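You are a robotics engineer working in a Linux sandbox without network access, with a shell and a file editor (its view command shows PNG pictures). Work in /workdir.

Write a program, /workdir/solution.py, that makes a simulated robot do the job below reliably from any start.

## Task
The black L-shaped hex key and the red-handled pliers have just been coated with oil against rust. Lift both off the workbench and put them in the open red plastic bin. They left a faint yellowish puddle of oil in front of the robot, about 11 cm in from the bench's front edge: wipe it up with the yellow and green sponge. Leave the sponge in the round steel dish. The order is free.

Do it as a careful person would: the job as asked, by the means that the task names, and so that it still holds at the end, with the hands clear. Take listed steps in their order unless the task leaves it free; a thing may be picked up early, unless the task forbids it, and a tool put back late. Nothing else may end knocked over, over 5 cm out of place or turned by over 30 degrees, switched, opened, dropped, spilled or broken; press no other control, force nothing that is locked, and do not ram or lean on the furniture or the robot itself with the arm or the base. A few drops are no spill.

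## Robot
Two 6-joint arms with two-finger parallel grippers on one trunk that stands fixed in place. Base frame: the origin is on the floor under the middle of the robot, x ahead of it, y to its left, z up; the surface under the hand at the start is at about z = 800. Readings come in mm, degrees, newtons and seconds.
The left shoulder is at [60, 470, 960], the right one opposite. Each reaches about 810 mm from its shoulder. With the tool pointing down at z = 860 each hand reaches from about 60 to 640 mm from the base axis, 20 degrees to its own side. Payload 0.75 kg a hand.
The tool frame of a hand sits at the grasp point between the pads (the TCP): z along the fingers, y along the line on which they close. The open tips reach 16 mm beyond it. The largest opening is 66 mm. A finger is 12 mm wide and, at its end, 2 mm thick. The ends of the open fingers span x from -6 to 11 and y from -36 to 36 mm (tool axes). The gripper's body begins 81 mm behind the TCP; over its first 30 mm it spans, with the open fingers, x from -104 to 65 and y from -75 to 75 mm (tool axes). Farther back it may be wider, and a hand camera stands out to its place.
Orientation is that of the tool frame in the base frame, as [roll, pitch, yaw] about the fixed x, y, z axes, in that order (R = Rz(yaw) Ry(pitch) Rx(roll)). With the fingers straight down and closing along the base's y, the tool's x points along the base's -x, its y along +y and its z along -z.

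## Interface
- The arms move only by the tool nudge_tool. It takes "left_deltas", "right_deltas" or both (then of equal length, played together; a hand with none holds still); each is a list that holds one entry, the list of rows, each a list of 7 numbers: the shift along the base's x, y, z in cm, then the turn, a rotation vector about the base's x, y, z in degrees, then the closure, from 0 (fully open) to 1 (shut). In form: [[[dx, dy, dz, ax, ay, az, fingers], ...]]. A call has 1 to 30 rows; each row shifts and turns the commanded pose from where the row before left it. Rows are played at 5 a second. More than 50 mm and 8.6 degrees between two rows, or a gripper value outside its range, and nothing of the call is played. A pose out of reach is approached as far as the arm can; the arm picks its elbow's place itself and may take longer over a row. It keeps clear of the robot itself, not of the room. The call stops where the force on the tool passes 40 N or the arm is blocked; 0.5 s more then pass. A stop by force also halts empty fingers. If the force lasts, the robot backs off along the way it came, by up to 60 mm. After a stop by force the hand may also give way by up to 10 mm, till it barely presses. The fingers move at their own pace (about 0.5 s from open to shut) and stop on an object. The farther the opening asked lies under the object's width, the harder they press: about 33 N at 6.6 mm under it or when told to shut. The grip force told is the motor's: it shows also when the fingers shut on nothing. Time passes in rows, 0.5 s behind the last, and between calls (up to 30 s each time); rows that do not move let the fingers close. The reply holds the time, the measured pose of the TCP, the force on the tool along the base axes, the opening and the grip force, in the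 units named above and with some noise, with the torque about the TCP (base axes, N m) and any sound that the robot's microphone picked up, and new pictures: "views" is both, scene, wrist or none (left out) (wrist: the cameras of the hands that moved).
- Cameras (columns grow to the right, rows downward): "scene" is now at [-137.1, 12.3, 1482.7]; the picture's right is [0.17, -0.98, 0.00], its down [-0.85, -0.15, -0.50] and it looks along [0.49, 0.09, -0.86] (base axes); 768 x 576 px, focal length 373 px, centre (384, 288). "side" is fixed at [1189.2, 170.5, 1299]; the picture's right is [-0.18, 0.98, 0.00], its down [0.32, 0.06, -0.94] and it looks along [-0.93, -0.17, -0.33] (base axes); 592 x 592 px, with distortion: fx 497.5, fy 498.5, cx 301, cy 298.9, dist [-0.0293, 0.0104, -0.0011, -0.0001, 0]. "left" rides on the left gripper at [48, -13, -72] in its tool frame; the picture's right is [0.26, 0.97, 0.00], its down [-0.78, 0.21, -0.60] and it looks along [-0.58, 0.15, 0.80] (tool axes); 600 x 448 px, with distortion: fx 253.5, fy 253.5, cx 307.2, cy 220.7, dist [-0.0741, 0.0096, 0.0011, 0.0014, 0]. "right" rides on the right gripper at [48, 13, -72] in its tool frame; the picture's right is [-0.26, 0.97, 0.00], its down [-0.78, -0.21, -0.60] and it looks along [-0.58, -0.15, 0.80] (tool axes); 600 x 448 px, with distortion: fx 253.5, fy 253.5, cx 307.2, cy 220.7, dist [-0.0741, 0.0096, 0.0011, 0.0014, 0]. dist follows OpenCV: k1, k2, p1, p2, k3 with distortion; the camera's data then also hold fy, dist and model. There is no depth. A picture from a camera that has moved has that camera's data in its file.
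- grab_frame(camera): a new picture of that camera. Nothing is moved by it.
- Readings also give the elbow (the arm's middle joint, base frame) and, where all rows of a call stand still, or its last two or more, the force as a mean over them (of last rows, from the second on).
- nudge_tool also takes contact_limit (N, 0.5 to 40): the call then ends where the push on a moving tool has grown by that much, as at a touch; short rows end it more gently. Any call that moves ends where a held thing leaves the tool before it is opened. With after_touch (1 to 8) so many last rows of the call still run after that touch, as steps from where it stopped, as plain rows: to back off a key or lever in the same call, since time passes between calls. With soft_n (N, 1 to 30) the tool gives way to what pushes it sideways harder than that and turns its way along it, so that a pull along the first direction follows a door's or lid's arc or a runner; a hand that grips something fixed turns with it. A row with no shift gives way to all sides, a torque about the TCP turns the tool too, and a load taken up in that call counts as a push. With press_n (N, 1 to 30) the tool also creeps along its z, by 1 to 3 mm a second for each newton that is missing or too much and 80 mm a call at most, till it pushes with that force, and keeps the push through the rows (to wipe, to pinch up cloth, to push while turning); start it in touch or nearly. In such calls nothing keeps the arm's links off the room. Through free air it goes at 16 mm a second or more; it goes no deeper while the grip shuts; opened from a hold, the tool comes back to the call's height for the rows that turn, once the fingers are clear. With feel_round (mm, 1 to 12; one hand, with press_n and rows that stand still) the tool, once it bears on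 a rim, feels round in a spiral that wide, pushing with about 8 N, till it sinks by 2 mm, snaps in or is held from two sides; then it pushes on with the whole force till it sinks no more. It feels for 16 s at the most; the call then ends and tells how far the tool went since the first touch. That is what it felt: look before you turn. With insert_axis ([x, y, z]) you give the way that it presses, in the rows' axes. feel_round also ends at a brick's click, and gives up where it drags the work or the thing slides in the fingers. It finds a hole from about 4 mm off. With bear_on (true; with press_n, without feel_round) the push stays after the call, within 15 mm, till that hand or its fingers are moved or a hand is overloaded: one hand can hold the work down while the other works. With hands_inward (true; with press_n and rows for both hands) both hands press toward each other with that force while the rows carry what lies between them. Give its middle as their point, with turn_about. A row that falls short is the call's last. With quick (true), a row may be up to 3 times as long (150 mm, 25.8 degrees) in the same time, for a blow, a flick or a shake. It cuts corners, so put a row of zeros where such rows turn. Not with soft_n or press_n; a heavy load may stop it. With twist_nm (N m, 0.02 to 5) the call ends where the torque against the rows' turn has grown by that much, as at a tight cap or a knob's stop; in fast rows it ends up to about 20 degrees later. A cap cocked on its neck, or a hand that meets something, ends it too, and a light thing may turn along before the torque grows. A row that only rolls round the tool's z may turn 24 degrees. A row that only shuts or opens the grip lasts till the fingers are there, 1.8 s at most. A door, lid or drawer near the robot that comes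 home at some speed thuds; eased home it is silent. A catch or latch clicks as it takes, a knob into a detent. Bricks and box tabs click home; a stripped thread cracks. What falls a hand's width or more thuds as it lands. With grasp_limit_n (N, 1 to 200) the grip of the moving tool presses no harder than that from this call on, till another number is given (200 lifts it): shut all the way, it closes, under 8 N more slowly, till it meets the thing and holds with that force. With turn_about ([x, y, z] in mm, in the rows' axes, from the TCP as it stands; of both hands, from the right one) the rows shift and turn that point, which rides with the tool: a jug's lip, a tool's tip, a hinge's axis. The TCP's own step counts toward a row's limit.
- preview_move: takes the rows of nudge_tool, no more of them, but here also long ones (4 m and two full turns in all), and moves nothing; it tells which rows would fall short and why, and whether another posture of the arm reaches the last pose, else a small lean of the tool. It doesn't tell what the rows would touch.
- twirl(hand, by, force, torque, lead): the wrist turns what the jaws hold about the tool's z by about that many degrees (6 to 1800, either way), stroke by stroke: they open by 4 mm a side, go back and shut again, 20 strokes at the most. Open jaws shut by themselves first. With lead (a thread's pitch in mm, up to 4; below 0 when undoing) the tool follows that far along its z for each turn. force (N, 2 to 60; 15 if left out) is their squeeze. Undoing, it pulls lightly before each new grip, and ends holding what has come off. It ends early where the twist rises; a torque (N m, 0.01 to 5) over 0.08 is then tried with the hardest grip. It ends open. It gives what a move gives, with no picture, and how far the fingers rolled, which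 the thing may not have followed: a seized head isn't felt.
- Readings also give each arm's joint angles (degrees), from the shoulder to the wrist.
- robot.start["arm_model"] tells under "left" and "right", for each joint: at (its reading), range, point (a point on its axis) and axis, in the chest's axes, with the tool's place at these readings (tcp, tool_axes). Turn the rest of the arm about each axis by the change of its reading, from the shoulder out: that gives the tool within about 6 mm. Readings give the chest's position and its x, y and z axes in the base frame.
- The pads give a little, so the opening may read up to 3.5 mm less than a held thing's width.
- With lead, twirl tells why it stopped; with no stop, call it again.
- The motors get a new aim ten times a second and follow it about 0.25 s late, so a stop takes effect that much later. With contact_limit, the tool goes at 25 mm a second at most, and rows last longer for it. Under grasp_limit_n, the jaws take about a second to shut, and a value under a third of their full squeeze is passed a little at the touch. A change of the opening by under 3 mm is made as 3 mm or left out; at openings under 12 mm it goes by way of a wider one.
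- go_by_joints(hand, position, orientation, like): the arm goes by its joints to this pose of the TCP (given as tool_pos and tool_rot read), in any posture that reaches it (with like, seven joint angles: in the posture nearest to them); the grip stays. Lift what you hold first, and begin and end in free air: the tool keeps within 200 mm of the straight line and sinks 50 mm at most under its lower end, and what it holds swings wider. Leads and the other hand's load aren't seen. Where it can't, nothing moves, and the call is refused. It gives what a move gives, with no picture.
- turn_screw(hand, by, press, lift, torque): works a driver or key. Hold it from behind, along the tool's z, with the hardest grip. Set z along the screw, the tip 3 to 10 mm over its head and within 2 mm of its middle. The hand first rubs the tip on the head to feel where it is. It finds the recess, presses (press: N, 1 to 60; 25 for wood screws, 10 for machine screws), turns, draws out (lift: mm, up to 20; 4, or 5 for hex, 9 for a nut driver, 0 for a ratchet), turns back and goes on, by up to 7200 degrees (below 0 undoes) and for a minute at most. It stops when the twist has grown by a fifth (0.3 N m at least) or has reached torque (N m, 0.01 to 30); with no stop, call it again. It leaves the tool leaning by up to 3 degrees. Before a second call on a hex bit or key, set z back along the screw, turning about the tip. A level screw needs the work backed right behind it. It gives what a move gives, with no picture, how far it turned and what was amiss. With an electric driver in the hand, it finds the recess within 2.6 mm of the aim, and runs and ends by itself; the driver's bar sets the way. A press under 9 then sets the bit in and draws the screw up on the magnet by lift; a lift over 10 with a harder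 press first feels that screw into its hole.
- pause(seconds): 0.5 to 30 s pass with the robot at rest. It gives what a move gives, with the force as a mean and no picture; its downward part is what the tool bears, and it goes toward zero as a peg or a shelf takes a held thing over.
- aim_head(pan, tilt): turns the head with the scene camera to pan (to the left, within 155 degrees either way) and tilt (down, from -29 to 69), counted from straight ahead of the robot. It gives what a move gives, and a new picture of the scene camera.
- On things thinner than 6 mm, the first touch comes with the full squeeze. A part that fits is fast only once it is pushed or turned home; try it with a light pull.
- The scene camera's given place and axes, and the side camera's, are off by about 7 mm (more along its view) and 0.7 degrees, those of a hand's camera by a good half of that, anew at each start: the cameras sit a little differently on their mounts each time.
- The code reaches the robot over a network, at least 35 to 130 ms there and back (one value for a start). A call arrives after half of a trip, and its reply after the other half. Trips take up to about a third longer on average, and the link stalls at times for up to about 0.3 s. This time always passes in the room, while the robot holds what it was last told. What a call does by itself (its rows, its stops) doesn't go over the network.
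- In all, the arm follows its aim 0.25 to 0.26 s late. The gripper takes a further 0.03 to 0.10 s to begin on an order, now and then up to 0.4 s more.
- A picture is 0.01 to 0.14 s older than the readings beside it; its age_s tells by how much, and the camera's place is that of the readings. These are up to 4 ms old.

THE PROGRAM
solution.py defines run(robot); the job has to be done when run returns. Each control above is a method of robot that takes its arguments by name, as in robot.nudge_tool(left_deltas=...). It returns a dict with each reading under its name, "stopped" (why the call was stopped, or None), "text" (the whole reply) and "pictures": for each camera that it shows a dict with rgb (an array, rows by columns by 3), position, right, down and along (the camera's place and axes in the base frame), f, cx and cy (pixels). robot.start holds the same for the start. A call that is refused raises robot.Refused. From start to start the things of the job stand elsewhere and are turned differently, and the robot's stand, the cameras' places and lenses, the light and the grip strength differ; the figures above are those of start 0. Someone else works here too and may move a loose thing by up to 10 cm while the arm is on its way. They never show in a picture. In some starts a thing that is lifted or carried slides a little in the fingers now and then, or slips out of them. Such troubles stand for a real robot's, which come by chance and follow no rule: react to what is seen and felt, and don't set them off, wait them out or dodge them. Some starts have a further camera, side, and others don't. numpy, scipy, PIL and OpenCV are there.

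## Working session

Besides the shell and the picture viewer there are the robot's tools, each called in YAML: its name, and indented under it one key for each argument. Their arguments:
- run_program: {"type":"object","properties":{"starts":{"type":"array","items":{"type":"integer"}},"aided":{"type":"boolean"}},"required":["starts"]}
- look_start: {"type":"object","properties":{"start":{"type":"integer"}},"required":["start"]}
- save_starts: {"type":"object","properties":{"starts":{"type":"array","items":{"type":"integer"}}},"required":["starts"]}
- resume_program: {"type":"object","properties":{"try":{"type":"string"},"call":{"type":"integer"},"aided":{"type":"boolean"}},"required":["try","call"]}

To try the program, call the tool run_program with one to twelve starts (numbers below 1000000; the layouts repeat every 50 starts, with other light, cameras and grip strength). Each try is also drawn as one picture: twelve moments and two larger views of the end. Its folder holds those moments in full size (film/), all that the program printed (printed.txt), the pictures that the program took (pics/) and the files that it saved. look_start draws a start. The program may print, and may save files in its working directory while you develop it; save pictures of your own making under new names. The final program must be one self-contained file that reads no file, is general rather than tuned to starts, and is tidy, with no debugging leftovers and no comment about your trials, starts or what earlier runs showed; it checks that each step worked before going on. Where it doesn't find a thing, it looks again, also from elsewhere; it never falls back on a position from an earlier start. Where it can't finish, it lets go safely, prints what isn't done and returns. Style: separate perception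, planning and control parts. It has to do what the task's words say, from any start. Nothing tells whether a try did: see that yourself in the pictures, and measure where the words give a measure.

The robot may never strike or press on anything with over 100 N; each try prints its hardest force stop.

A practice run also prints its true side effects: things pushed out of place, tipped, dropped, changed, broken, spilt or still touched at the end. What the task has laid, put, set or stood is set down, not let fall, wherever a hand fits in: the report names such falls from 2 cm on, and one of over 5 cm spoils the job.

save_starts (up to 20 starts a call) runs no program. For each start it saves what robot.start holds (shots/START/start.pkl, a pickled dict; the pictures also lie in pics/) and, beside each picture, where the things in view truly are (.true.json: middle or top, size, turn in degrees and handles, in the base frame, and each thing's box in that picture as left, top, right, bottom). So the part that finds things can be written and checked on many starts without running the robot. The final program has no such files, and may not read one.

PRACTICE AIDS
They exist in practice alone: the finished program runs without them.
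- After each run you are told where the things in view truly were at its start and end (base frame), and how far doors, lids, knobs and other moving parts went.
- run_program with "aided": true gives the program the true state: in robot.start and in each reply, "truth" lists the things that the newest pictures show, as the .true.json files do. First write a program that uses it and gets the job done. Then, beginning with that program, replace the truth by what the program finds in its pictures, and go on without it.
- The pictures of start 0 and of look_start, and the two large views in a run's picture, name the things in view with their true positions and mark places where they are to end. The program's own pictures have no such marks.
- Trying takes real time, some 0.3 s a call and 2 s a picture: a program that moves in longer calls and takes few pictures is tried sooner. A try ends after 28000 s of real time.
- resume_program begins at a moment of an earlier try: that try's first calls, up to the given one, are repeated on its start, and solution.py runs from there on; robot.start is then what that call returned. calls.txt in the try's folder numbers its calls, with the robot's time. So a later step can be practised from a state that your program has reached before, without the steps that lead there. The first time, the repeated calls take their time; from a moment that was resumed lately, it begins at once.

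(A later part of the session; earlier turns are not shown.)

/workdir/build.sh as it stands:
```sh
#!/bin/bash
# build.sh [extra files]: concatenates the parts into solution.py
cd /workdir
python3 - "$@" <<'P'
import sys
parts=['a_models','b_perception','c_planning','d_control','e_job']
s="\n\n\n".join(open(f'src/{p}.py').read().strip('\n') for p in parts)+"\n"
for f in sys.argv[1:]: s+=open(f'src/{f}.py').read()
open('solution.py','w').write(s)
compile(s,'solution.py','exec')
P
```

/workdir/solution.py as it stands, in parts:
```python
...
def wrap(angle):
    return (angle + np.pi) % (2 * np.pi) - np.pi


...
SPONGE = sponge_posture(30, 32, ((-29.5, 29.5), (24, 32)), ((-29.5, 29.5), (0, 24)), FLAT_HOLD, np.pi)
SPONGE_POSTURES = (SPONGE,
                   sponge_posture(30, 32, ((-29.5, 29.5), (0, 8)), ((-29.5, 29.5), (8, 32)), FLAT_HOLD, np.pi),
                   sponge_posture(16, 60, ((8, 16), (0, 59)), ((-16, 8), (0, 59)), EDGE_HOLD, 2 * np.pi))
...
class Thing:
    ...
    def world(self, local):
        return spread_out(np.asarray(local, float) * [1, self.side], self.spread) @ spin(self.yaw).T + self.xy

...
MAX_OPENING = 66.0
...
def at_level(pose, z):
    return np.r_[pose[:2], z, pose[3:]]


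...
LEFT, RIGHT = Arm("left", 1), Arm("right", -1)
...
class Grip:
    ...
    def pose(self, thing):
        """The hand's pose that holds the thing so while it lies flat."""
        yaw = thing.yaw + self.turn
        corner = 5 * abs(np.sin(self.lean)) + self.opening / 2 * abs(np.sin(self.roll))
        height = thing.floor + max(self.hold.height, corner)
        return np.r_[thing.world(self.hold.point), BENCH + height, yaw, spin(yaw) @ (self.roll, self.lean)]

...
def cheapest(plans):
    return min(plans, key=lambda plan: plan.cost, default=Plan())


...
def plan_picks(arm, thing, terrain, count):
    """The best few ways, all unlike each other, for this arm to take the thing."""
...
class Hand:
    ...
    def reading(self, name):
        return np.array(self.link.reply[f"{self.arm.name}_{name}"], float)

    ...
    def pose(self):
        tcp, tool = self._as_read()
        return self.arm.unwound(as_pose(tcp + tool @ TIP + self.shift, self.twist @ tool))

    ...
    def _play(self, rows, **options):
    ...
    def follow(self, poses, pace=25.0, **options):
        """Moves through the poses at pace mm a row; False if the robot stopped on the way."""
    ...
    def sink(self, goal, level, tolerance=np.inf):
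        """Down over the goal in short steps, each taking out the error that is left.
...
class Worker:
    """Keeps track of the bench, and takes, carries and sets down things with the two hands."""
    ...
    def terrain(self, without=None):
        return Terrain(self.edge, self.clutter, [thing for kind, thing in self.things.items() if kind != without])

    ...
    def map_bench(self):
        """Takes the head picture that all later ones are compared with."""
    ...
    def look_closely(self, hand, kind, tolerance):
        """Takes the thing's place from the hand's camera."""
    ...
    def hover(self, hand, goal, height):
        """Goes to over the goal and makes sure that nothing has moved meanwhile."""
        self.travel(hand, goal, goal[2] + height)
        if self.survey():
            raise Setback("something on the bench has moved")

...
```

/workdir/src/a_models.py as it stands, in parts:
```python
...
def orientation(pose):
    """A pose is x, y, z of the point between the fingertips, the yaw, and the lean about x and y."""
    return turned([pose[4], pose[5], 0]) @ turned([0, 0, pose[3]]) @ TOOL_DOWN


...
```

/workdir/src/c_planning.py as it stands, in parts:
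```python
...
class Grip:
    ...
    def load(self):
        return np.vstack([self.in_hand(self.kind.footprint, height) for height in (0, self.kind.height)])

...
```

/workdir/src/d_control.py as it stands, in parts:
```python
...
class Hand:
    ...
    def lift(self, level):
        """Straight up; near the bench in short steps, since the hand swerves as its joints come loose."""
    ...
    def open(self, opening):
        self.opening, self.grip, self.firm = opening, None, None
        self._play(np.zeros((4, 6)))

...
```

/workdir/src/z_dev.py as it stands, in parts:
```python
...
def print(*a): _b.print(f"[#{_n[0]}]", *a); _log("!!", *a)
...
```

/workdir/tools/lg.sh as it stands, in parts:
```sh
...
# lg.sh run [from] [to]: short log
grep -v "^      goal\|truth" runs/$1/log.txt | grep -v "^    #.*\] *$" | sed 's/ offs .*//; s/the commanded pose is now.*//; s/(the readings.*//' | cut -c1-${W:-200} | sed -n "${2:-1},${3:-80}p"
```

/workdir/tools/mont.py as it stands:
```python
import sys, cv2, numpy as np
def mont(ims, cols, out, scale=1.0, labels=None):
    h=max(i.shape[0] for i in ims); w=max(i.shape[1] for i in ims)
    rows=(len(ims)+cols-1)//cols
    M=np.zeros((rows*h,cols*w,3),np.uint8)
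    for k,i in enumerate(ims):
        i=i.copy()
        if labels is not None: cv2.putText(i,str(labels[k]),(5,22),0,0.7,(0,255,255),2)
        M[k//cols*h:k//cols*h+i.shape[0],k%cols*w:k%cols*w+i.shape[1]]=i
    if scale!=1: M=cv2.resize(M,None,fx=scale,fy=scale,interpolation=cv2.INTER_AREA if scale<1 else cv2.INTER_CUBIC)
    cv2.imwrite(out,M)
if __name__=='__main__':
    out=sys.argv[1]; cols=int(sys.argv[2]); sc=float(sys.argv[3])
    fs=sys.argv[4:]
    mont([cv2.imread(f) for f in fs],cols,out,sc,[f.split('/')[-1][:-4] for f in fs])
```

View /workdir/view/h1.png

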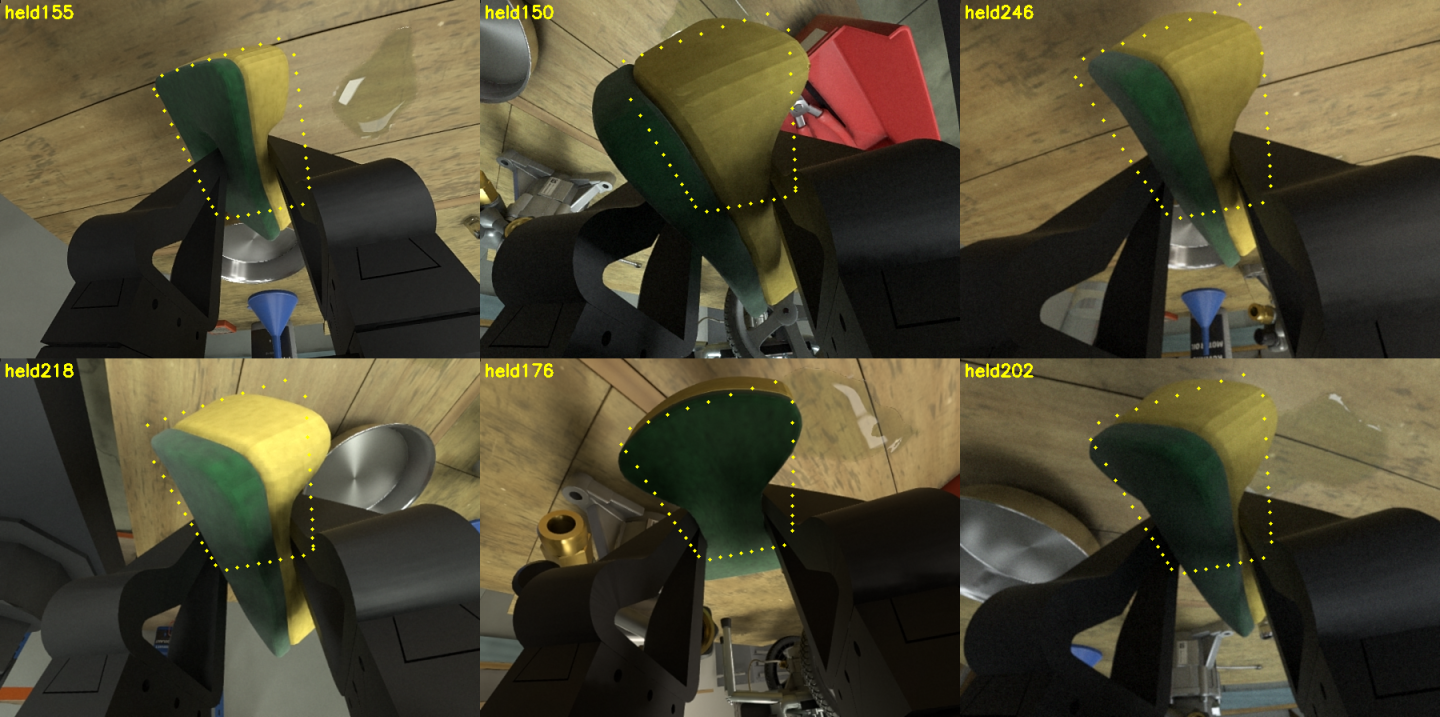

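```bash
cd /workdir && for r in 006_start1 006_start10 006_start11 006_start2 006_start3 006_start4 007_start2 008_start2; do echo "== $r"; ls runs/$r | tr '\n' ' '; echo; awk '/^TAKE.*sponge/{c++} c>=1' runs/$r/log.txt | grep -o "sponge \[[^;]*" | uniq | head -14 | tr '\n' '|'; echo; done; cat runs/007_start2/printed.txt | head -40; cat runs/008_start2/printed.txt | head -20
```

```text
== 006_start1
calls.txt film film.png ground.png log.txt oil1.png oil2.png pics printed.txt solution.py 
sponge [ 317. -152.  816.] yNone tNone|sponge [379. -74. 872.] yNone tNone|sponge [280.  27. 880.] yNone tNone|sponge [ 496. -201.  921.] yNone tNone|sponge [ 482. -202.  830.] yNone tNone|
== 006_start10
calls.txt film film.png ground.png log.txt oil1.png pics printed.txt solution.py 
sponge [ 311. -197.  816.] yNone tNone|sponge [ 310. -197.  816.] yNone tNone|sponge [429. -12. 913.] yNone tNone|sponge [433. -11. 934.] yNone tNone|sponge [434. -19. 921.] yNone tNone|sponge [434. -20. 916.] yNone tNone|sponge [433. -17. 925.] yNone tNone|sponge [434. -15. 920.] yNone tNone|sponge [434. -15. 918.] yNone tNone|sponge [433. -17. 912.] yNone tNone|sponge [432. -18. 918.] yNone tNone|sponge [434. -18. 918.] yNone tNone|sponge [434. -19. 923.] yNone tNone|sponge [433. -18. 919.] yNone tNone|
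== 006_start11
calls.txt film film.png ground.png log.txt oil1.png pics printed.txt solution.py 
sponge [ 377. -194.  816.] yNone tNone|sponge [ 512. -194.  906.] yNone tNone|sponge [ 514. -197.  874.] yNone tNone|sponge [ 515. -198.  872.] yNone tNone|sponge [ 516. -199.  868.] yNone tNone|sponge [ 514. -199.  873.] yNone tNone|sponge [ 514. -196.  872.] yNone tNone|sponge [ 516. -198.  873.] yNone tNone|sponge [ 515. -201.  868.] yNone tNone|sponge [ 515. -199.  873.] yNone tNone|sponge [ 515. -201.  870.] yNone tNone|sponge [ 516. -195.  873.] yNone tNone|sponge [ 508. -198.  877.] yNone tNone|
== 006_start2
calls.txt film film.png ground.png log.txt oil1.png pics printed.txt solution.py 
sponge [ 362. -264.  816.] yNone tNone|sponge [ 458. -116.  866.] yNone tNone|sponge [ 459. -113.  875.] yNone tNone|sponge [ 462. -113.  881.] yNone tNone|sponge [ 461. -115.  879.] yNone tNone|sponge [ 462. -114.  877.] yNone tNone|sponge [ 461. -114.  878.] yNone tNone|sponge [ 462. -113.  878.] yNone tNone|sponge [ 461. -115.  877.] yNone tNone|sponge [ 463. -114.  878.] yNone tNone|sponge [ 464. -114.  878.] yNone tNone|sponge [ 459. -114.  872.] yNone tNone|sponge [ 462. -115.  877.] yNone tNone|sponge [ 463. -114.  879.] yNone tNone|
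== 006_start3
calls.txt film film.png ground.png log.txt oil1.png oil2.png pics printed.txt solution.py 
sponge [ 400. -342.  816.] yNone tNone|sponge [ 474. -141.  904.] yNone tNone|sponge [ 542. -309.  906.] yNone tNone|sponge [ 522. -306.  838.] yNone tNone|
== 006_start4
calls.txt film film.png ground.png log.txt oil1.png oil2.png pics printed.txt solution.py 
sponge [ 375. -256.  816.] yNone tNone|sponge [327.   8. 904.] yNone tNone|sponge [ 517. -316.  920.] yNone tNone|sponge [ 507. -314.  830.] yNone tNone|
== 007_start2
calls.txt film film.png log.txt pics printed.txt solution.py 

== 008_start2
calls.txt film film.png h0.png h1.png h2.png h3.png h4.png h5.png log.txt pics printed.txt solution.py w0.png w1.png w2.png w3.png w4.png w5.png 

open 45 [ 378.3 -257.3  813.2] [36.8  0.  -0.5] w 44.9 g 5.1 F [1.9, 1.4, 0.8] stopped in row 2 (right hand): the held thing left the tool;
    [([362.0, -265.0, 816.0], None)]
open 35 [ 378.7 -257.5  813.4] [36.9 -0.1 -0.6] w 29.7 g 10.4 F [1.8, 1.7, 2.9] stopped in row 2 (right hand): the held thing left the tool;
    [([363.0, -265.0, 816.0], None)]
open 25 [ 378.3 -257.6  813.9] [36.9 -0.1 -0.6] w 26.9 g 11.1 F [-5.5, -3.3, 1.0] 
    [([363.0, -265.0, 817.0], None)]
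open 15 [ 378.9 -257.4  814.3] [36.9 -0.2 -0.8] w 19.1 g 18.7 F [2.1, 1.5, 3.9] 
    [([363.0, -265.0, 817.0], None)]
open 0 [ 379.  -257.   814.6] [36.8 -0.2 -0.8] w 18.6 g 19.7 F [-0.8, -1.2, 3.1] 
    [([363.0, -264.0, 817.0], None)]
open 22 [ 378.9 -256.9  814.8] [36.9 -0.1 -0.7] w 24.6 g 12.4 F [0.1, 1.1, 2.6] 
    [([363.0, -264.0, 817.0], None)]
lift [ 375.2 -259.1  868.9] [36.8 -0.9  0.6] w 25.3 g 8.9 F [-0.8, -0.7, -7.9] 
    [([359.0, -265.0, 866.0], None)]
over [ 475.9 -110.   878.3] [134.2   1.    2.5] w 23.7 g 10.5 F [-16.6, -16.8, -3.2] 
down 845 [ 472.8 -105.1  849. ] [135.4   0.3  -0.3] w 23.7 g 11.0 F [3.1, 2.9, 5.7] 
down 830 [ 470.5 -107.7  830.5] [135.6   0.2  -0.3] w 23.7 g 10.5 F [3.6, 4.4, 5.7] 
down 820 [ 469.8 -109.9  819.4] [135.   -0.4   0.5] w 23.9 g 11.2 F [-14.3, -13.1, 4.3] 
down 814 [ 472.  -108.7  816. ] [134.9  -0.2   0.1] w 24.2 g 11.8 F [-15.0, -12.7, 5.8] 
down 810 [ 475.  -105.5  814. ] [134.9   0.6  -0.7] w 24.4 g 12.3 F [1.6, 2.2, 10.9] 
down 806 [ 474.  -106.9  810.1] [134.6   0.6  -0.4] w 24.6 g 13.2 F [-3.4, -2.1, 11.6] 
    [([455.0, -117.0, 816.0], None)]
rub 0 0.25 [ 451.  -128.6  808.4] [135.1   1.1  -0.9] w 24.8 g 13.7 F [16.7, 16.9, 10.2] 
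rub 0 0.5 [ 425.7 -154.1  808.7] [135.1   1.2  -1. ] w 24.8 g 14.1 F [15.7, 16.1, 11.3] 
rub 0 0.75 [ 399.5 -180.   808.8] [135.1   1.3  -1.1] w 24.8 g 14.5 F [15.3, 14.3, 10.9] 
rub 0 1 [ 373.8 -206.8  808.9] [135.    1.3  -1.2] w 25.1 g 14.3 F [14.0, 14.6, 11.7] 
rub 0 0.25 [ 387.5 -195.8  807.1] [134.8  -0.4   0.4] w 25.5 g 15.1 F [-17.7, -14.6, 17.4] 
rub 0 0.5 [ 413.5 -171.8  807.6] [134.4  -0.4   0.4] w 25.3 g 15.5 F [-17.3, -16.4, 15.5] 
rub 0 0.75 [ 439.2 -147.   807.8] [134.2  -0.4   0.2] w 25.3 g 14.6 F [-18.4, -18.7, 15.3] 
rub 0 1 [ 464.6 -122.   807.9] [134.3  -0.4   0.2] w 25.1 g 14.6 F [-18.7, -18.3, 14.0] 
rub 1 0.25 [ 448.2 -135.6  808.1] [134.7   1.   -0.9] w 25.1 g 13.5 F [17.9, 15.8, 10.6] 
rub 1 0.5 [ 424.4 -156.7  808.4] [134.7   1.2  -1. ] w 25.1 g 14.1 F [16.9, 14.9, 11.1] 
rub 1 0.75 [ 401.  -178.5  808.7] [134.8   1.3  -1.1] w 25.1 g 14.0 F [17.1, 14.0, 12.7] 
rub 1 1 [ 376.3 -201.4  809.1] [134.8   1.3  -1.1] w 25.1 g 13.7 F [15.0, 13.6, 11.5] 
rub 1 0.25 [ 389.1 -190.3  807.2] [134.6  -0.4   0.4] w 25.3 g 15.0 F [-15.9, -15.8, 16.5] 
rub 1 0.5 [ 413.9 -167.2  807.6] [134.4  -0.4   0.3] w 25.3 g 14.8 F [-17.9, -16.0, 16.5] 
rub 1 0.75 [ 439.1 -143.5  807.9] [134.3  -0.4   0.3] w 25.3 g 14.4 F [-17.2, -16.8, 14.9] 
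rub 1 1 [ 463.2 -120.8  808.1] [134.2  -0.3   0.3] w 25.1 g 14.6 F [-18.5, -18.5, 13.6] 
    [([442.0, -132.0, 816.0], None)]
lift [ 461.1 -121.1  867.5] [134.6  -2.1   2.4] w 23.7 g 11.0 F [-0.8, -2.4, -8.3] 
shut [ 377.9 -257.4  813.7] [36.8  0.2 -0.4] w 24.4 g 12.9 F [-3.7, -0.9, 7.4] 
shut [ 378.  -257.3  813.8] [36.8  0.2 -0.4] w 24.4 g 12.3 F [-3.0, -2.1, 7.1] 
lift [ 373.2 -261.1  873.6] [37.  -1.3  1.4] w 23.9 g 10.1 F [-1.3, -0.4, -8.5] 
rub 1 [ 356.9 -189.2  815.9] [134.7   1.1  -0.6] w 24.4 g 11.8 F [11.3, 11.1, 1.3] 
rub 2 [ 356.2 -190.   815.8] [135.    0.8  -0.7] w 24.4 g 12.4 F [11.2, 11.9, 0.1] 
rub 3 [450.  -93.3 815.4] [135.    0.6  -0.9] w 24.4 g 11.7 F [-15.9, -16.0, 4.2] 
rub 4 [450.4 -94.4 816.3] [134.7   0.5  -0.9] w 24.4 g 11.9 F [-15.4, -16.5, 3.3] 
rub 5 [451.4 -92.2 819.9] [134.6   1.   -1. ] w 24.2 g 11.4 F [-15.2, -15.0, 0.6] 
```

```bash
cd /workdir && sed -n '140,160p' runs/010_start2/calls.txt; sed -n '136,142p' runs/010_start3/calls.txt; grep -n "^    #14[0-3] " -A1 runs/010_start2/log.txt; grep -n "^  look right" runs/010_start2/log.txt | head -4; python3 - <<'P'
import json,glob
f=sorted(glob.glob('/workdir/shots/2/pics/*scene.true.json') or glob.glob('/workdir/shots/2/*scene*.true.json'))
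print(f)
d=json.load(open(f[0]))
for t in (d if isinstance(d,list) else d.get('things',d)):
    if t['name'] in('sponge','steel parts dish','pliers','hex key','parts bin'): print(t)
P
```

```text
140 204.1 s nudge_tool
141 205.7 s nudge_tool
142 206.7 s nudge_tool
143 207.7 s nudge_tool
144 209.9 s nudge_tool
145 211.3 s nudge_tool
146 212.3 s nudge_tool
147 214.0 s nudge_tool
148 215.0 s nudge_tool
149 216.6 s nudge_tool
150 217.6 s nudge_tool
151 218.6 s nudge_tool
152 219.6 s nudge_tool
153 221.8 s nudge_tool
154 221.9 s grab_frame
155 223.2 s nudge_tool
156 224.4 s nudge_tool
157 225.4 s nudge_tool
158 226.4 s nudge_tool
159 227.2 s nudge_tool
160 227.4 s grab_frame
136 208.3 s nudge_tool
137 209.3 s nudge_tool
138 210.3 s nudge_tool
139 212.0 s nudge_tool
140 213.4 s nudge_tool
141 214.5 s nudge_tool
142 215.5 s nudge_tool
305:    #140 t204 right 1 rows [0. 0. 0.] {'views': 'wrist'} -> w 66.0 g 0.0 F [2.3, 2.3, 5.4]  
306-  look right ok=True shift [13.2  9.5 -0.4] twist [ 4.   2.  -2.1] pose [ 376.7 -258.   847.2] [36.7 -0.2 -0.1] offs [array([ 6.9,  1.7, -8.1])]
--
308:    #141 t206 right 2 rows [ -1.    0.8 -11.2]  -> w 66.0 g 0.1 F [3.1, 0.8, 6.4]  
309-      goal [ 375.6 -257.1  836. ] [36.7  0.   0. ] err [ 0.7 -0.7  0.7] [ 0.2 -0.2 -0.2]
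310:    #142 t207 right 2 rows [ -0.6   0.6 -15. ]  -> w 66.0 g 0.1 F [3.3, 2.2, 6.8]  
311-      goal [ 375.6 -257.1  821.7] [36.7  0.   0. ] err [0.6 0.7 0.5] [ 0.4  0.2 -0. ]
312:    #143 t208 right 2 rows [ -0.6  -0.7 -12.2]  -> w 66.0 g 0.0 F [4.1, 1.0, 8.6]  
313-      goal [ 375.6 -257.1  810. ] [36.7  0.   0. ] err [ 0.7 -0.2  1.2] [-0.   0.2 -0.3]
290:  look right ok=True shift [13.6 11.1  0.2] twist [ 4.5  1.9 -1.4] pose [ 387.1 -250.3  909.8] [34.7  4.5  2.3] offs [array([ 6.9,  1.6, -7.9])]
299:  look right ok=True shift [12.7 10.3 -0.6] twist [ 4.2  2.2 -1.9] pose [ 374.2 -259.6  874.5] [35.9 -0.6  0.6] offs [array([ 6.7,  1.6, -7.8])]
306:  look right ok=True shift [13.2  9.5 -0.4] twist [ 4.   2.  -2.1] pose [ 376.7 -258.   847.2] [36.7 -0.2 -0.1] offs [array([ 6.9,  1.7, -8.1])]
337:  look right ok=True shift [12.3  9.7 -0.8] twist [ 4.2  2.2 -1.8] pose [ 380.  -257.2  884.8] [ 0.6 -0.2 -1.7] offs [array([ 6.9,  1.7, -8.1])]
['/workdir/shots/2/pics/000_scene.true.json']
{'name': 'hex key', 'centre': [522.0, 24.0, 805.0], 'size': [41.0, 114.0, 9.0], 'yaw': -90.0, 'tilt': 0, 'foot_top_z': [800.0, 809.0], 'box': [399, 228, 412, 255]}
{'name': 'parts bin', 'centre': [342.0, 278.0, 862.0], 'size': [150.0, 235.0, 125.0], 'yaw': -19.0, 'tilt': 0, 'foot_top_z': [800.0, 925.0], 'handles': [[306.0, 169.0, 865.0]], 'box': [252, 218, 361, 311]}
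{'name': 'pliers', 'centre': [424.0, -84.0, 808.0], 'size': [173.0, 40.0, 16.0], 'yaw': 86.0, 'tilt': 1, 'foot_top_z': [798.0, 817.0], 'handles': [[413.0, -123.0, 807.0]], 'box': [411, 263, 470, 271]}
{'name': 'sponge', 'centre': [362.0, -264.0, 816.0], 'corners': [[416.0, -262.0, 817.0], [381.0, -213.0, 803.0], [308.0, -266.0, 803.0], [343.0, -315.0, 803.0]], 'top_z': 832.0, 'box': [485, 271, 527, 309]}
{'name': 'steel parts dish', 'centre': [551.0, -304.0, 821.0], 'size': [150.0, 146.0, 42.0], 'yaw': 179.0, 'tilt': 0, 'foot_top_z': [800.0, 842.0], 'box': [490, 220, 540, 259]}
```

```bash
cd /workdir && cat > src/z_grip.py <<'P'


CONFIGS = [(6, 50, None), (6, 0, 4), (6, 44, None), (6, 0, 7), (11, 0, 4), (6, 36, None), (14, 0, 4), (6, 22, None), (14, 0, 7), (6, 0, None), (16, 22, None), (14, 0, None), (14, 22, None)]
def run(robot):
    w = Worker(robot); w.map_bench()
    plan = cheapest(p for p in plan_picks(RIGHT, w.things[SPONGE], w.terrain(SPONGE), 18) if p.grip.lean == 0)
    h = w.hands[RIGHT]; w.hover(h, plan.pose, 100)
    def state(pic=False):
        if pic: h._play(np.zeros((1, 6)), views="wrist")
        r = w.link.reply
        s = [t for t in r.get("truth", []) if t["name"] == "sponge"] if pic else []
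        return f"w{r['right_width']:.0f} g{r['right_gripper_force']:.1f}" + ("!" if r["stopped"] else "") + (f" up{s[0]['top_z'] - s[0]['centre'][2]:.0f} dz{s[0]['centre'][2] - h.pose[2]:.0f}" if s else "")
    for k, (height, squeeze, limit) in enumerate(CONFIGS):
        for _ in range(3):
            h.opening = MAX_OPENING
            h.follow([at_level(h.pose, 900)]); thing = w.look_closely(h, SPONGE, np.inf)
            if thing.kind is not SPONGE_POSTURES[2]: break
            h.opening = 0; side = thing.world((0, -35)); yaw = min((thing.yaw + n * np.pi for n in range(-3, 4)), key=lambda y: abs(y - h.pose[3]))
            h.follow([np.r_[side, 900, yaw, 0, 0], np.r_[side, 845, yaw, 0, 0]]); h.follow([np.r_[thing.world((0, 25)), 848, yaw, 0, 0]], 8)
        grip = min((replace(plan.grip, turn=t, hold=replace(plan.grip.hold, height=height)) for t in (0, np.pi)), key=lambda g: abs(wrap(g.pose(thing)[3] - h.pose[3])))
        h.follow([at_level(grip.pose(thing), 885)]); h.sink(grip.pose(thing), 850); thing = w.look_closely(h, SPONGE, np.inf)
        goal = grip.pose(thing); h.sink(goal, 837, 1.5); h.sink(goal, goal[2])
        line = [f"h{height} s{squeeze} lim{limit}: z{h.pose[2]:.0f} Fz{h.reading('ft_force')[2]:.0f}"]
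        h.opening = squeeze
        h._play(np.zeros((5, 6)), grasp_limit_n=limit or 200); line.append(state())
        h._play(np.zeros((5, 6))); line.append(state())
        for _ in range(4):
            h.follow([at_level(goal, h.pose[2] + 14)], 8); line.append(state())
        line.append(state(True))
        for _ in range(2):
            h._play(np.array([(0, s * 2.5, 0, 0, 0, 0) for s in (1, 1, -1, -1, -1, -1, 1, 1) * 3])); line.append(state())
        line.append(state(True))
        cv2.imwrite(f"g{k:02d}.png", w.link.reply["pictures"]["right"]["rgb"][..., ::-1])
        h.sink(goal, goal[2] + 2); h.opening = MAX_OPENING; h._play(np.zeros((4, 6)), grasp_limit_n=200); h._play(np.zeros((2, 6)))
        _b.print(" | ".join(line))
P
cp solution.py /tmp/solution_last.py; ./build.sh z_dev z_grip
```

```text
(no output)
```

run_program:
  starts: [2]
  aided: true

```text
start 2: the program ran to its end; ended at 548 s after 368 calls; force stops 0; side effects: sponge is still touched; picture: runs/011_start2/film.png
truly, at the start (base frame, mm): hex key middle [522.0, 24.0, 805.0], turned -90.0 degrees; parts bin middle [342.0, 278.0, 862.0], turned -19.0 degrees; pliers middle [424.0, -84.0, 808.0], turned 86.0 degrees; sponge middle [362.0, -264.0, 816.0]; steel parts dish middle [551.0, -304.0, 821.0], turned 179.0 degrees; new pump inlet nut middle [611.0, -107.0, 937.0], turned to -0.0 degrees (shut 0.0, open 360.0)
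truly, at the end (base frame, mm): hex key middle [522.0, 24.0, 805.0], turned -90.0 degrees; parts bin middle [342.0, 278.0, 862.0], turned -19.0 degrees; pliers middle [424.0, -84.0, 808.0], turned 86.0 degrees; sponge middle [325.0, -313.0, 827.0]; steel parts dish middle [551.0, -304.0, 821.0], turned 179.0 degrees; new pump inlet nut middle [611.0, -107.0, 937.0], turned to -0.0 degrees (shut 0.0, open 360.0); right washer wheel middle [635.0, 437.0, 953.0], turned to 0.0 degrees (shut 0.0, open 360.0); measuring jug middle [675.0, -510.0, 872.0], turned 60.0 degrees; new pump middle [700.0, -100.0, 876.0], turned 110.0 degrees; socket middle [619.0, 22.0, 813.0], turned -55.0 degrees
truly, parts that move: new pump inlet nut turns from 0 (shut) to 360 (open) degrees: -0 at the start, -0 to -0 on the way, -0 at the end; right washer wheel turns from 0 (shut) to 360 (open) degrees: 0 at the start, 0 to 0 on the way, 0 at the end; new pump soap barb slides from 0 (shut) to 0 (open) mm: 0 at the start, 0 to 0 on the way, 0 at the end
h6 s50 limNone: z807 Fz5 | w50 g5.0! | w50 g4.8 | w50 g4.8 | w50 g5.1 | w50 g4.8 | w50 g4.7 | w50 g4.8 up17 dz9 | w50 g4.7 | w50 g4.3 | w50 g4.9 up17 dz10
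h6 s0 lim4: z803 Fz5 | w26 g3.1 | w26 g3.2 | w26 g3.0 | w26 g3.2 | w26 g3.9 | w26 g3.9 | w26 g3.7 up32 dz33 | w26 g3.7 | w26 g3.2 | w26 g3.8 up34 dz32
h6 s44 limNone: z805 Fz9 | w44 g0.1 | w44 g0.0 | w44 g0.1 | w44 g0.1 | w44 g0.0 | w44 g0.1 | w44 g0.0 up32 dz-11 | w44 g0.1 | w44 g0.0 | w44 g0.1 up16 dz-39
h6 s0 lim7: z806 Fz7 | w53 g4.3 | w53 g4.6 | w51 g4.1 | w51 g4.2 | w51 g4.7 | w51 g4.2 | w51 g4.4 up16 dz11 | w51 g4.5 | w51 g5.0 | w51 g4.0 up17 dz10
h11 s0 lim4: z809 Fz6 | w57 g3.3 | w57 g2.7 | w57 g2.6 | w57 g1.9 | w57 g2.6 | w57 g3.0 | w57 g2.5 up16 dz8 | w57 g2.5 | w57 g2.6 | w57 g2.7 up17 dz7
h6 s36 limNone: z807 Fz9 | w30 g9.6! | w37 g5.8 | w37 g5.3 | w37 g4.5 | w36 g4.3 | w36 g4.4 | w36 g4.8 up36 dz13 | w36 g3.5 | w36 g3.7 | w36 g3.6 up37 dz12
h14 s0 lim4: z812 Fz6 | w54 g2.4 | w54 g2.7 | w54 g2.4 | w54 g2.6 | w54 g2.3 | w54 g2.5 | w54 g2.4 up28 dz20 | w54 g2.9 | w54 g2.3 | w54 g2.5 up29 dz20
h6 s22 limNone: z807 Fz7 | w25 g14.8 | w25 g14.1 | w25 g13.5 | w25 g13.8 | w25 g14.2 | w25 g14.1 | w25 g14.2 up28 dz19 | w25 g14.1 | w25 g13.4 | w25 g13.4 up29 dz18
h14 s0 lim7: z813 Fz5 | w51 g4.2 | w51 g4.6 | w51 g4.1 | w51 g4.7 | w51 g4.2 | w51 g4.3 | w51 g4.3 up20 dz14 | w51 g3.6 | w51 g4.2 | w51 g4.4 up21 dz14
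h6 s0 limNone: z807 Fz6 | w20 g24.7 | w20 g24.6 | w20 g24.3 | w20 g24.2 | w19 g24.9 | w19 g24.9 | w19 g24.5 up18 dz8 | w19 g24.4 | w19 g24.5 | w19 g24.6 up18 dz8
h16 s22 limNone: z815 Fz7 | w25 g11.9 | w25 g11.9 | w24 g10.6 | w24 g10.1 | w24 g9.7 | w24 g10.3 | w24 g10.1 up20 dz-5 | w24 g10.4 | w24 g9.7 | w24 g10.2 up20 dz-4
h14 s0 limNone: z813 Fz6 | w18 g24.5 | w18 g24.4 | w18 g23.5 | w17 g23.1 | w7 g11.9 | w7 g11.3 | w7 g10.9 up26 dz-11 | w7 g11.8 | w7 g11.7 | w7 g11.9 up33 dz-19
h14 s22 limNone: z813 Fz9 | w24 g12.5 | w24 g12.8 | w24 g11.8 | w24 g7.0 | w23 g5.6 | w23 g5.7 | w23 g4.8 up29 dz-8 | w23 g5.7 | w23 g5.4 | w23 g5.6 up31 dz-8
```

```bash
cd /workdir && python3 tools/mont.py view/h1.png 5 0.5 runs/011_start2/g[01]*.png
```

```text
(no output)
```

View /workdir/view/h1.png

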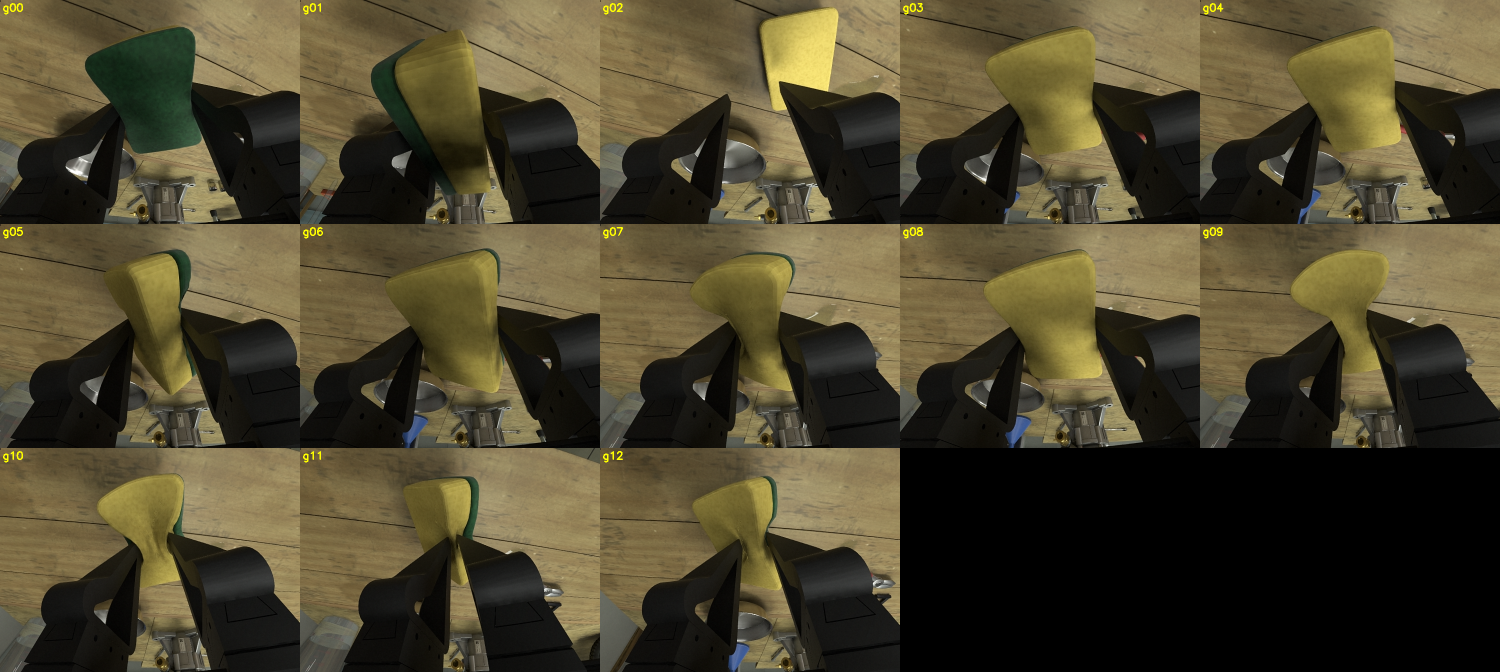

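```bash
cd /workdir && grep -v "survey" runs/011_start2/log.txt | sed 's/ offs .*//; s/the commanded pose is now.*//; s/truth.*\(sponge [^;]*\).*/truth \1/' | cut -c1-190 | sed -n '22,90p'
```

```text
    #11 t21 right 2 rows [ -0.7  -0.1 -15. ]  -> w 66.0 g 0.0 F [3.5, 1.8, 6.1]  
      goal [ 376.3 -257.2  870.3] [37.4  0.   0. ] err [-0.5  0.1  0.4] [ 0.2 -0.1 -0.2]
    #12 t22 right 2 rows [  0.6  -0.1 -15. ]  -> w 66.0 g 0.1 F [2.2, 1.0, 6.2]  
      goal [ 376.3 -257.2  855.7] [37.4  0.   0. ] err [-0.6  0.3  0.3] [ 0.  -0.2  0.1]
    #13 t23 right 1 rows [ 0.6 -0.3 -7. ]  -> w 66.0 g 0.0 F [2.7, 3.1, 6.2]  
      goal [ 376.3 -257.2  849. ] [37.4  0.   0. ] err [-0.5  0.5 -0.5] [-0.1 -0.2  0.1]
    #14 t24 right 1 rows [0. 0. 0.] {'views': 'wrist'} -> w 66.0 g 0.1 F [1.8, 0.8, 5.6]  
      truth sponge [ 362. -264.  816.] yNone tNone
  look right ok=True shift [13.2  9.8 -0.7] twist [ 4.   2.  -2.3] pose [ 375.1 -258.   847.9] [36.6 -0.6  0.5]
  track sponge0(376.3,-257.2,37.4,1 m0.92 v1.00) -> sponge0(376.1,-257.4,36.7,1 m0.91 v1.00)
    #15 t26 right 2 rows [  0.9   0.3 -11.9]  -> w 66.0 g 0.1 F [2.4, 2.0, 5.2]  
      goal [ 376.1 -257.4  836. ] [36.7  0.   0. ] err [0.3 0.2 0.6] [ 0.1 -0.1 -0. ]
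    #16 t27 right 2 rows [ -0.3  -0.3 -15. ]  -> w 66.0 g 0.1 F [2.3, 2.1, 5.9]  
      goal [ 376.1 -257.4  821.6] [36.7  0.   0. ] err [ 0.3 -0.4 -0. ] [ 0.1  0.  -0.1]
    #17 t28 right 2 rows [ -0.3   0.4 -15. ]  -> w 66.0 g 0.0 F [3.1, 1.6, 4.8]  
      goal [ 376.1 -257.4  806.6] [36.7  0.   0. ] err [ 0.1 -0.5  0.2] [-0.1  0.  -0.1]
    #18 t29 right 5 rows [0. 0. 0.] {'grasp_limit_n': 200} -> w 49.9 g 5.0 F [1.3, 1.4, 2.2] STOP stopped in row 2 (right hand): the held thing left the tool; 
    #19 t31 right 5 rows [0. 0. 0.]  -> w 49.9 g 4.8 F [2.4, 1.3, 2.1]  
    #20 t32 right 2 rows [-0.3  0.8 14. ]  -> w 49.9 g 4.8 F [-1.5, -1.4, -10.2]  
      goal [ 376.1 -257.4  819.5] [36.7  0.   0. ] err [-4.4 -3.1 -9.2] [ 0.1 -0.6  1.1]
    #21 t33 right 2 rows [ 4.1  2.9 14.1]  -> w 49.9 g 5.1 F [-1.6, -1.5, -9.9]  
      goal [ 376.1 -257.4  824.3] [36.7  0.   0. ] err [ 0.3  0.2 -0.3] [-0. -0.  0.]
    #22 t34 right 2 rows [-0.3 -0.2 14. ]  -> w 49.9 g 4.8 F [-0.6, -1.4, -9.0]  
      goal [ 376.1 -257.4  838. ] [36.7  0.   0. ] err [0.7 0.  0. ] [-0.  -0.1 -0. ]
    #23 t35 right 2 rows [-0.7 -0.1 14. ]  -> w 49.9 g 4.7 F [-1.6, -1.5, -9.0]  
      goal [ 376.1 -257.4  852. ] [36.7  0.   0. ] err [ 0.3 -0.5 -0.3] [-0.2 -0.1 -0. ]
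    #24 t36 right 1 rows [0. 0. 0.] {'views': 'wrist'} -> w 49.9 g 4.8 F [-0.3, -0.2, -9.1]  
      truth sponge [ 362. -263.  861.] yNone tNone
    #25 t41 right 24 rows [0. 0. 0.]  -> w 49.9 g 4.7 F [-10.5, -8.1, 0.1]  
    #26 t47 right 24 rows [0. 0. 0.]  -> w 49.9 g 4.3 F [-10.1, -8.1, -2.0]  
    #27 t48 right 1 rows [0. 0. 0.] {'views': 'wrist'} -> w 49.9 g 4.9 F [-11.1, -8.8, -1.6]  
      truth sponge [ 364. -262.  873.] yNone tNone
    #28 t49 right 2 rows [ -2.7  -1.3 -15.1]  -> w 49.9 g 4.9 F [-0.5, -1.6, 4.6]  
      goal [ 376.1 -257.4  848.3] [36.7  0.   0. ] err [1.  1.2 2.1] [-0.1  0.2 -0.1]
    #29 t50 right 2 rows [ -1.   -1.2 -15. ]  -> w 49.9 g 4.8 F [2.8, 0.9, 6.1]  
      goal [ 376.1 -257.4  835.4] [36.7  0.   0. ] err [1.2 1.7 1.8] [-0.1  0.  -0.2]
    #30 t51 right 2 rows [ -1.1  -1.7 -15. ]  -> w 49.9 g 5.0 F [3.1, 1.6, 5.3]  
      goal [ 376.1 -257.4  822.3] [36.7  0.   0. ] err [-0.5  0.7 -0.2] [-0.  -0.1  0.1]
    #31 t52 right 2 rows [  0.5  -0.8 -15. ]  -> w 49.9 g 5.2 F [2.7, 2.4, 6.2]  
      goal [ 376.1 -257.4  807.1] [36.7  0.   0. ] err [-0.6  0.7  1. ] [ 0.1 -0.   0. ]
    #32 t53 right 4 rows [0. 0. 0.] {'grasp_limit_n': 200} -> w 66.0 g 0.1 F [3.2, 2.3, 5.9]  
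    #33 t54 right 2 rows [0. 0. 0.]  -> w 66.0 g 0.0 F [2.6, 2.0, 5.1]  
    #34 t56 right 4 rows [ 0.   0.  93.9]  -> w 66.0 g 0.0 F [-0.9, 0.2, -9.0]  
      goal [ 375.5 -256.9  900. ] [36.9  0.2 -0.1] err [ -3.6  -4.  -16. ] [ 0.1 -1.1  1.5]
    #35 t57 right 1 rows [0. 0. 0.] {'views': 'wrist'} -> w 66.0 g 0.0 F [-1.2, 0.0, -8.8]  
      truth sponge [ 362. -263.  816.] yNone tNone
  look right ok=True shift [12.6 10.2 -1.2] twist [ 4.4  2.1 -1.8] pose [ 371.4 -260.5  884.6] [37.5 -0.6  1.5]
  track sponge0(376.1,-257.4,36.7,1 m0.91 v1.00) -> sponge0(376.0,-257.0,36.9,1 m0.90 v1.00)
    #36 t58 right 1 rows [4.2 3.3 0.6]  -> w 66.0 g 0.0 F [-1.1, -0.6, -5.2]  
      goal [ 376. -257.  885.] [36.9  0.   0. ] err [-1.4 -1.9  0.7] [ 0.2 -0.3  0.7]
    #37 t59 right 2 rows [  1.2   1.9 -14.9]  -> w 66.0 g 0.1 F [4.6, 2.4, 4.8]  
      goal [ 376.  -257.   870.7] [36.9  0.   0. ] err [ 5.4  3.9 12.8] [-0.2  1.2 -1.7]
    #38 t60 right 3 rows [ -4.9  -3.5 -15.1]  -> w 66.0 g 0.1 F [1.5, 0.5, 5.1]  
      goal [ 376.  -257.   868.5] [36.9  0.   0. ] err [0.5 1.  2.3] [-0.6  0.4 -0.4]
    #39 t62 right 2 rows [ -0.4  -0.8 -15. ]  -> w 66.0 g 0.0 F [2.0, 1.9, 5.8]  
      goal [ 376.  -257.   855.8] [36.9  0.   0. ] err [-0.7  0.4  0.3] [-0.2  0.2 -0. ]
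    #40 t62 right 1 rows [ 0.7 -0.3 -7.1]  -> w 66.0 g 0.0 F [3.0, 0.6, 6.4]  
      goal [ 376. -257.  849.] [36.9  0.   0. ] err [ 0.5 -1.3 -0.4] [ 0.3 -0.5 -0.2]
    #41 t63 right 1 rows [0. 0. 0.] {'views': 'wrist'} -> w 66.0 g 0.1 F [3.1, 1.4, 6.4]  
      truth sponge [ 362. -263.  816.] yNone tNone
  look right ok=True shift [13.   9.6 -1. ] twist [ 4.   2.  -2.2] pose [ 376.7 -259.1  848.4] [36.7 -0.9 -0.2]
  track sponge0(376.0,-257.0,36.9,1 m0.90 v1.00) -> sponge0(375.8,-256.7,36.9,1 m0.91 v1.00)
    #42 t65 right 2 rows [ -0.8   2.2 -12.3]  -> w 66.0 g 0.0 F [1.8, 1.8, 5.7]  
      goal [ 375.8 -256.7  836. ] [36.9  0.   0. ] err [0.3 0.4 1. ] [ 0.2 -0.2 -0. ]
    #43 t66 right 2 rows [ -0.3  -0.5 -15. ]  -> w 66.0 g 0.2 F [2.3, 2.6, 7.8]  
      goal [ 375.8 -256.7  822. ] [36.9  0.   0. ] err [-0.1  1.   1. ] [0.3 0.2 0. ]
    #44 t67 right 2 rows [  0.1  -1.  -15. ]  -> w 66.0 g 0.2 F [3.6, 0.8, 9.1]  
      goal [ 375.8 -256.7  808. ] [36.9  0.   0. ] err [ 1.5 -0.2  0.9] [ 0.1  0.1 -0. ]
    #45 t68 right 1 rows [-1.5  0.2 -3.9]  -> w 66.0 g 0.1 F [3.5, 1.4, 5.3]  
```

```bash
cd /workdir && grep -v "survey\|^      goal" runs/011_start2/log.txt | sed 's/ offs .*//; s/the commanded pose is now.*//; s/truth.*\(sponge [^;]*\).*/truth \1/' | cut -c1-150 | awk '/^    #(4[5-9]|5[01]|1[89][0-9]|20[0-9]) /'; ls runs/011_start2/pics | head -30 | tr '\n' ' '
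```

```text
    #45 t68 right 1 rows [-1.5  0.2 -3.9]  -> w 66.0 g 0.1 F [3.5, 1.4, 5.3]  
    #46 t72 right 5 rows [0. 0. 0.] {'grasp_limit_n': 4} -> w 25.8 g 3.1 F [0.3, -1.2, 2.2]  
    #47 t74 right 5 rows [0. 0. 0.]  -> w 25.8 g 3.2 F [0.2, -0.8, 2.9]  
    #48 t75 right 2 rows [ 2.6  1.  14. ]  -> w 25.8 g 3.0 F [-2.6, -0.7, -10.3]  
    #49 t76 right 2 rows [ 6.1  3.4 14.1]  -> w 25.8 g 3.2 F [-2.3, -1.7, -9.4]  
    #50 t77 right 2 rows [-0.1 -0.7 14. ]  -> w 25.8 g 3.9 F [-1.5, -1.9, -9.3]  
    #51 t78 right 2 rows [-0.8 -0.2 14. ]  -> w 25.8 g 3.9 F [-2.1, -0.4, -9.7]  
    #180 t270 right 1 rows [-1.2  9.4 -1. ]  -> w 66.0 g 0.0 F [7.6, 5.5, -3.0]  
    #181 t271 right 2 rows [ -2.   -0.1 -15. ]  -> w 66.0 g 0.0 F [6.9, 4.4, 2.8]  
    #182 t272 right 2 rows [ -1.5  -2.4 -15.1]  -> w 66.0 g 0.2 F [2.0, 1.7, 6.6]  
    #183 t273 right 2 rows [ -0.1  -1.  -15.1]  -> w 66.0 g 0.0 F [1.4, 0.2, 5.7]  
    #184 t273 right 1 rows [ 0.   0.4 -5.4]  -> w 66.0 g 0.1 F [1.4, 3.5, 6.0]  
    #185 t274 right 1 rows [0. 0. 0.] {'views': 'wrist'} -> w 66.0 g 0.0 F [1.4, 1.9, 6.0]  
    #186 t276 right 2 rows [  1.1   5.3 -13.1]  -> w 66.0 g 0.0 F [-0.6, -0.6, 5.3]  
    #187 t277 right 2 rows [  0.1   1.4 -15. ]  -> w 66.0 g 0.0 F [4.4, 1.7, 6.3]  
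    #188 t278 right 2 rows [-1.  -1.1 -8.8]  -> w 66.0 g 0.1 F [3.8, 2.3, 5.7]  
    #189 t280 right 5 rows [0. 0. 0.] {'grasp_limit_n': 4} -> w 54.5 g 2.4 F [0.8, 1.9, 5.4]  
    #190 t282 right 5 rows [0. 0. 0.]  -> w 54.5 g 2.7 F [0.4, 0.7, 5.3]  
    #191 t283 right 2 rows [ 1.6 -0.5 14. ]  -> w 54.5 g 2.4 F [-2.9, -0.3, -9.3]  
    #192 t284 right 2 rows [ 4.6  4.2 14.1]  -> w 54.5 g 2.6 F [-0.1, -0.3, -9.5]  
    #193 t285 right 2 rows [ 0.4  0.2 14. ]  -> w 54.5 g 2.3 F [-1.9, -0.8, -8.7]  
    #194 t286 right 2 rows [-1.1 -1.1 14. ]  -> w 54.5 g 2.5 F [-1.5, -1.6, -10.1]  
    #195 t287 right 1 rows [0. 0. 0.] {'views': 'wrist'} -> w 54.5 g 2.4 F [-0.7, -0.5, -9.4]  
    #196 t292 right 24 rows [0. 0. 0.]  -> w 54.5 g 2.9 F [-10.1, -9.2, -1.7]  
    #197 t298 right 24 rows [0. 0. 0.]  -> w 54.5 g 2.3 F [-9.3, -8.3, -1.4]  
    #198 t299 right 1 rows [0. 0. 0.] {'views': 'wrist'} -> w 54.5 g 2.5 F [-9.0, -8.9, -2.5]  
    #199 t300 right 2 rows [ -2.1  -0.4 -15.1]  -> w 54.5 g 2.3 F [-4.9, -5.4, 2.0]  
    #200 t301 right 2 rows [ -0.1  -0.5 -15. ]  -> w 54.5 g 2.8 F [2.8, 1.9, 5.9]  
    #201 t302 right 2 rows [ -2.4  -2.9 -15. ]  -> w 54.5 g 2.3 F [2.0, 2.6, 4.7]  
    #202 t303 right 2 rows [ 0.9 -0.9 -8.4]  -> w 54.5 g 2.7 F [1.6, 3.5, 6.5]  
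    #203 t304 right 4 rows [0. 0. 0.] {'grasp_limit_n': 200} -> w 66.0 g 0.1 F [3.0, 1.3, 6.4]  
    #204 t305 right 2 rows [0. 0. 0.]  -> w 66.0 g 0.0 F [1.7, 2.2, 5.5]  
    #205 t307 right 4 rows [ 0.   0.  86.3]  -> w 66.0 g 0.1 F [-1.1, -0.2, -9.0]  
    #206 t308 right 1 rows [0. 0. 0.] {'views': 'wrist'} -> w 66.0 g 0.1 F [-0.5, -0.1, -9.1]  
    #207 t309 right 1 rows [-0.2  9.7 -1.4]  -> w 66.0 g 0.1 F [6.8, 2.5, -3.9]  
    #208 t310 right 2 rows [ -1.2   1.9 -15. ]  -> w 66.0 g 0.0 F [2.9, 1.8, 6.6]  
    #209 t311 right 3 rows [ -3.   -4.4 -15.1]  -> w 66.0 g 0.1 F [-0.6, 1.5, 4.4]  
000_left.json 000_left.png 000_right.json 000_right.png 000_scene.json 000_scene.png 000_side.json 000_side.png 004_scene.json 004_scene.png 005_scene.json 005_scene.png 006_scene.json 006_scene.png 008_scene.json 008_scene.png 010_right.json 010_right.png 016_right.json 016_right.png 029_right.json 029_right.png 034_right.json 034_right.png 043_right.json 043_right.png 050_right.json 050_right.png 064_right.json 064_right.png 
```

```bash
cd /workdir && cat > src/z_grip.py <<'P'


def run(robot):
    w = Worker(robot); w.map_bench()
    plan = cheapest(p for p in plan_picks(RIGHT, w.things[SPONGE], w.terrain(SPONGE), 18) if p.grip.lean == 0)
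    h = w.hands[RIGHT]; w.hover(h, plan.pose, 100)
    def state(pic=None):
        if pic:
            h._play(np.zeros((1, 6)), views="wrist"); cv2.imwrite(pic, w.link.reply["pictures"]["right"]["rgb"][..., ::-1])
        r = w.link.reply
        s = [t for t in r.get("truth", []) if t["name"] == "sponge"] if pic else []
        return f"w{r['right_width']:.0f} g{r['right_gripper_force']:.1f}" + ("!" if r["stopped"] else "") + (f" up{s[0]['top_z'] - s[0]['centre'][2]:.0f} at{s[0]['centre']}" if s else "")
    grip = replace(plan.grip, hold=replace(plan.grip.hold, height=9))
    for k, off in enumerate((0, -1, 1, -2, 2, -3, 3, -4)):
        h.lift(880); thing = w.look_closely(h, SPONGE, np.inf)
        if thing.kind is SPONGE_POSTURES[2]: break
        grip = min((replace(grip, turn=t) for t in (0, np.pi)), key=lambda g: abs(wrap(g.pose(thing)[3] - h.pose[3])))
        h.sink(grip.pose(thing), 850); thing = w.look_closely(h, SPONGE, np.inf)
        mid = grip.pose(thing); y = orientation(mid)[:, 1]
        goal = mid + np.r_[y * off, 0, 0, 0]
        line = [f"off{off}:"]
        h.sink(goal, 837, 1.5)
        for z in (830, 823, 816, 809):
            h.sink(goal, z); line.append(f"z{h.pose[2]:.0f} y{(h.pose - mid)[:3] @ y:.1f} F{h.reading('ft_force')[2]:.1f}")
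        line.append(state(f"a{k}.png"))
        h.opening = 0; h._play(np.zeros((5, 6)), grasp_limit_n=7); line.append(state(f"b{k}.png"))
        h.opening = MAX_OPENING; h._play(np.zeros((4, 6)), grasp_limit_n=200)
        _b.print(" | ".join(line))
P
./build.sh z_dev z_grip
```

```text
(no output)
```

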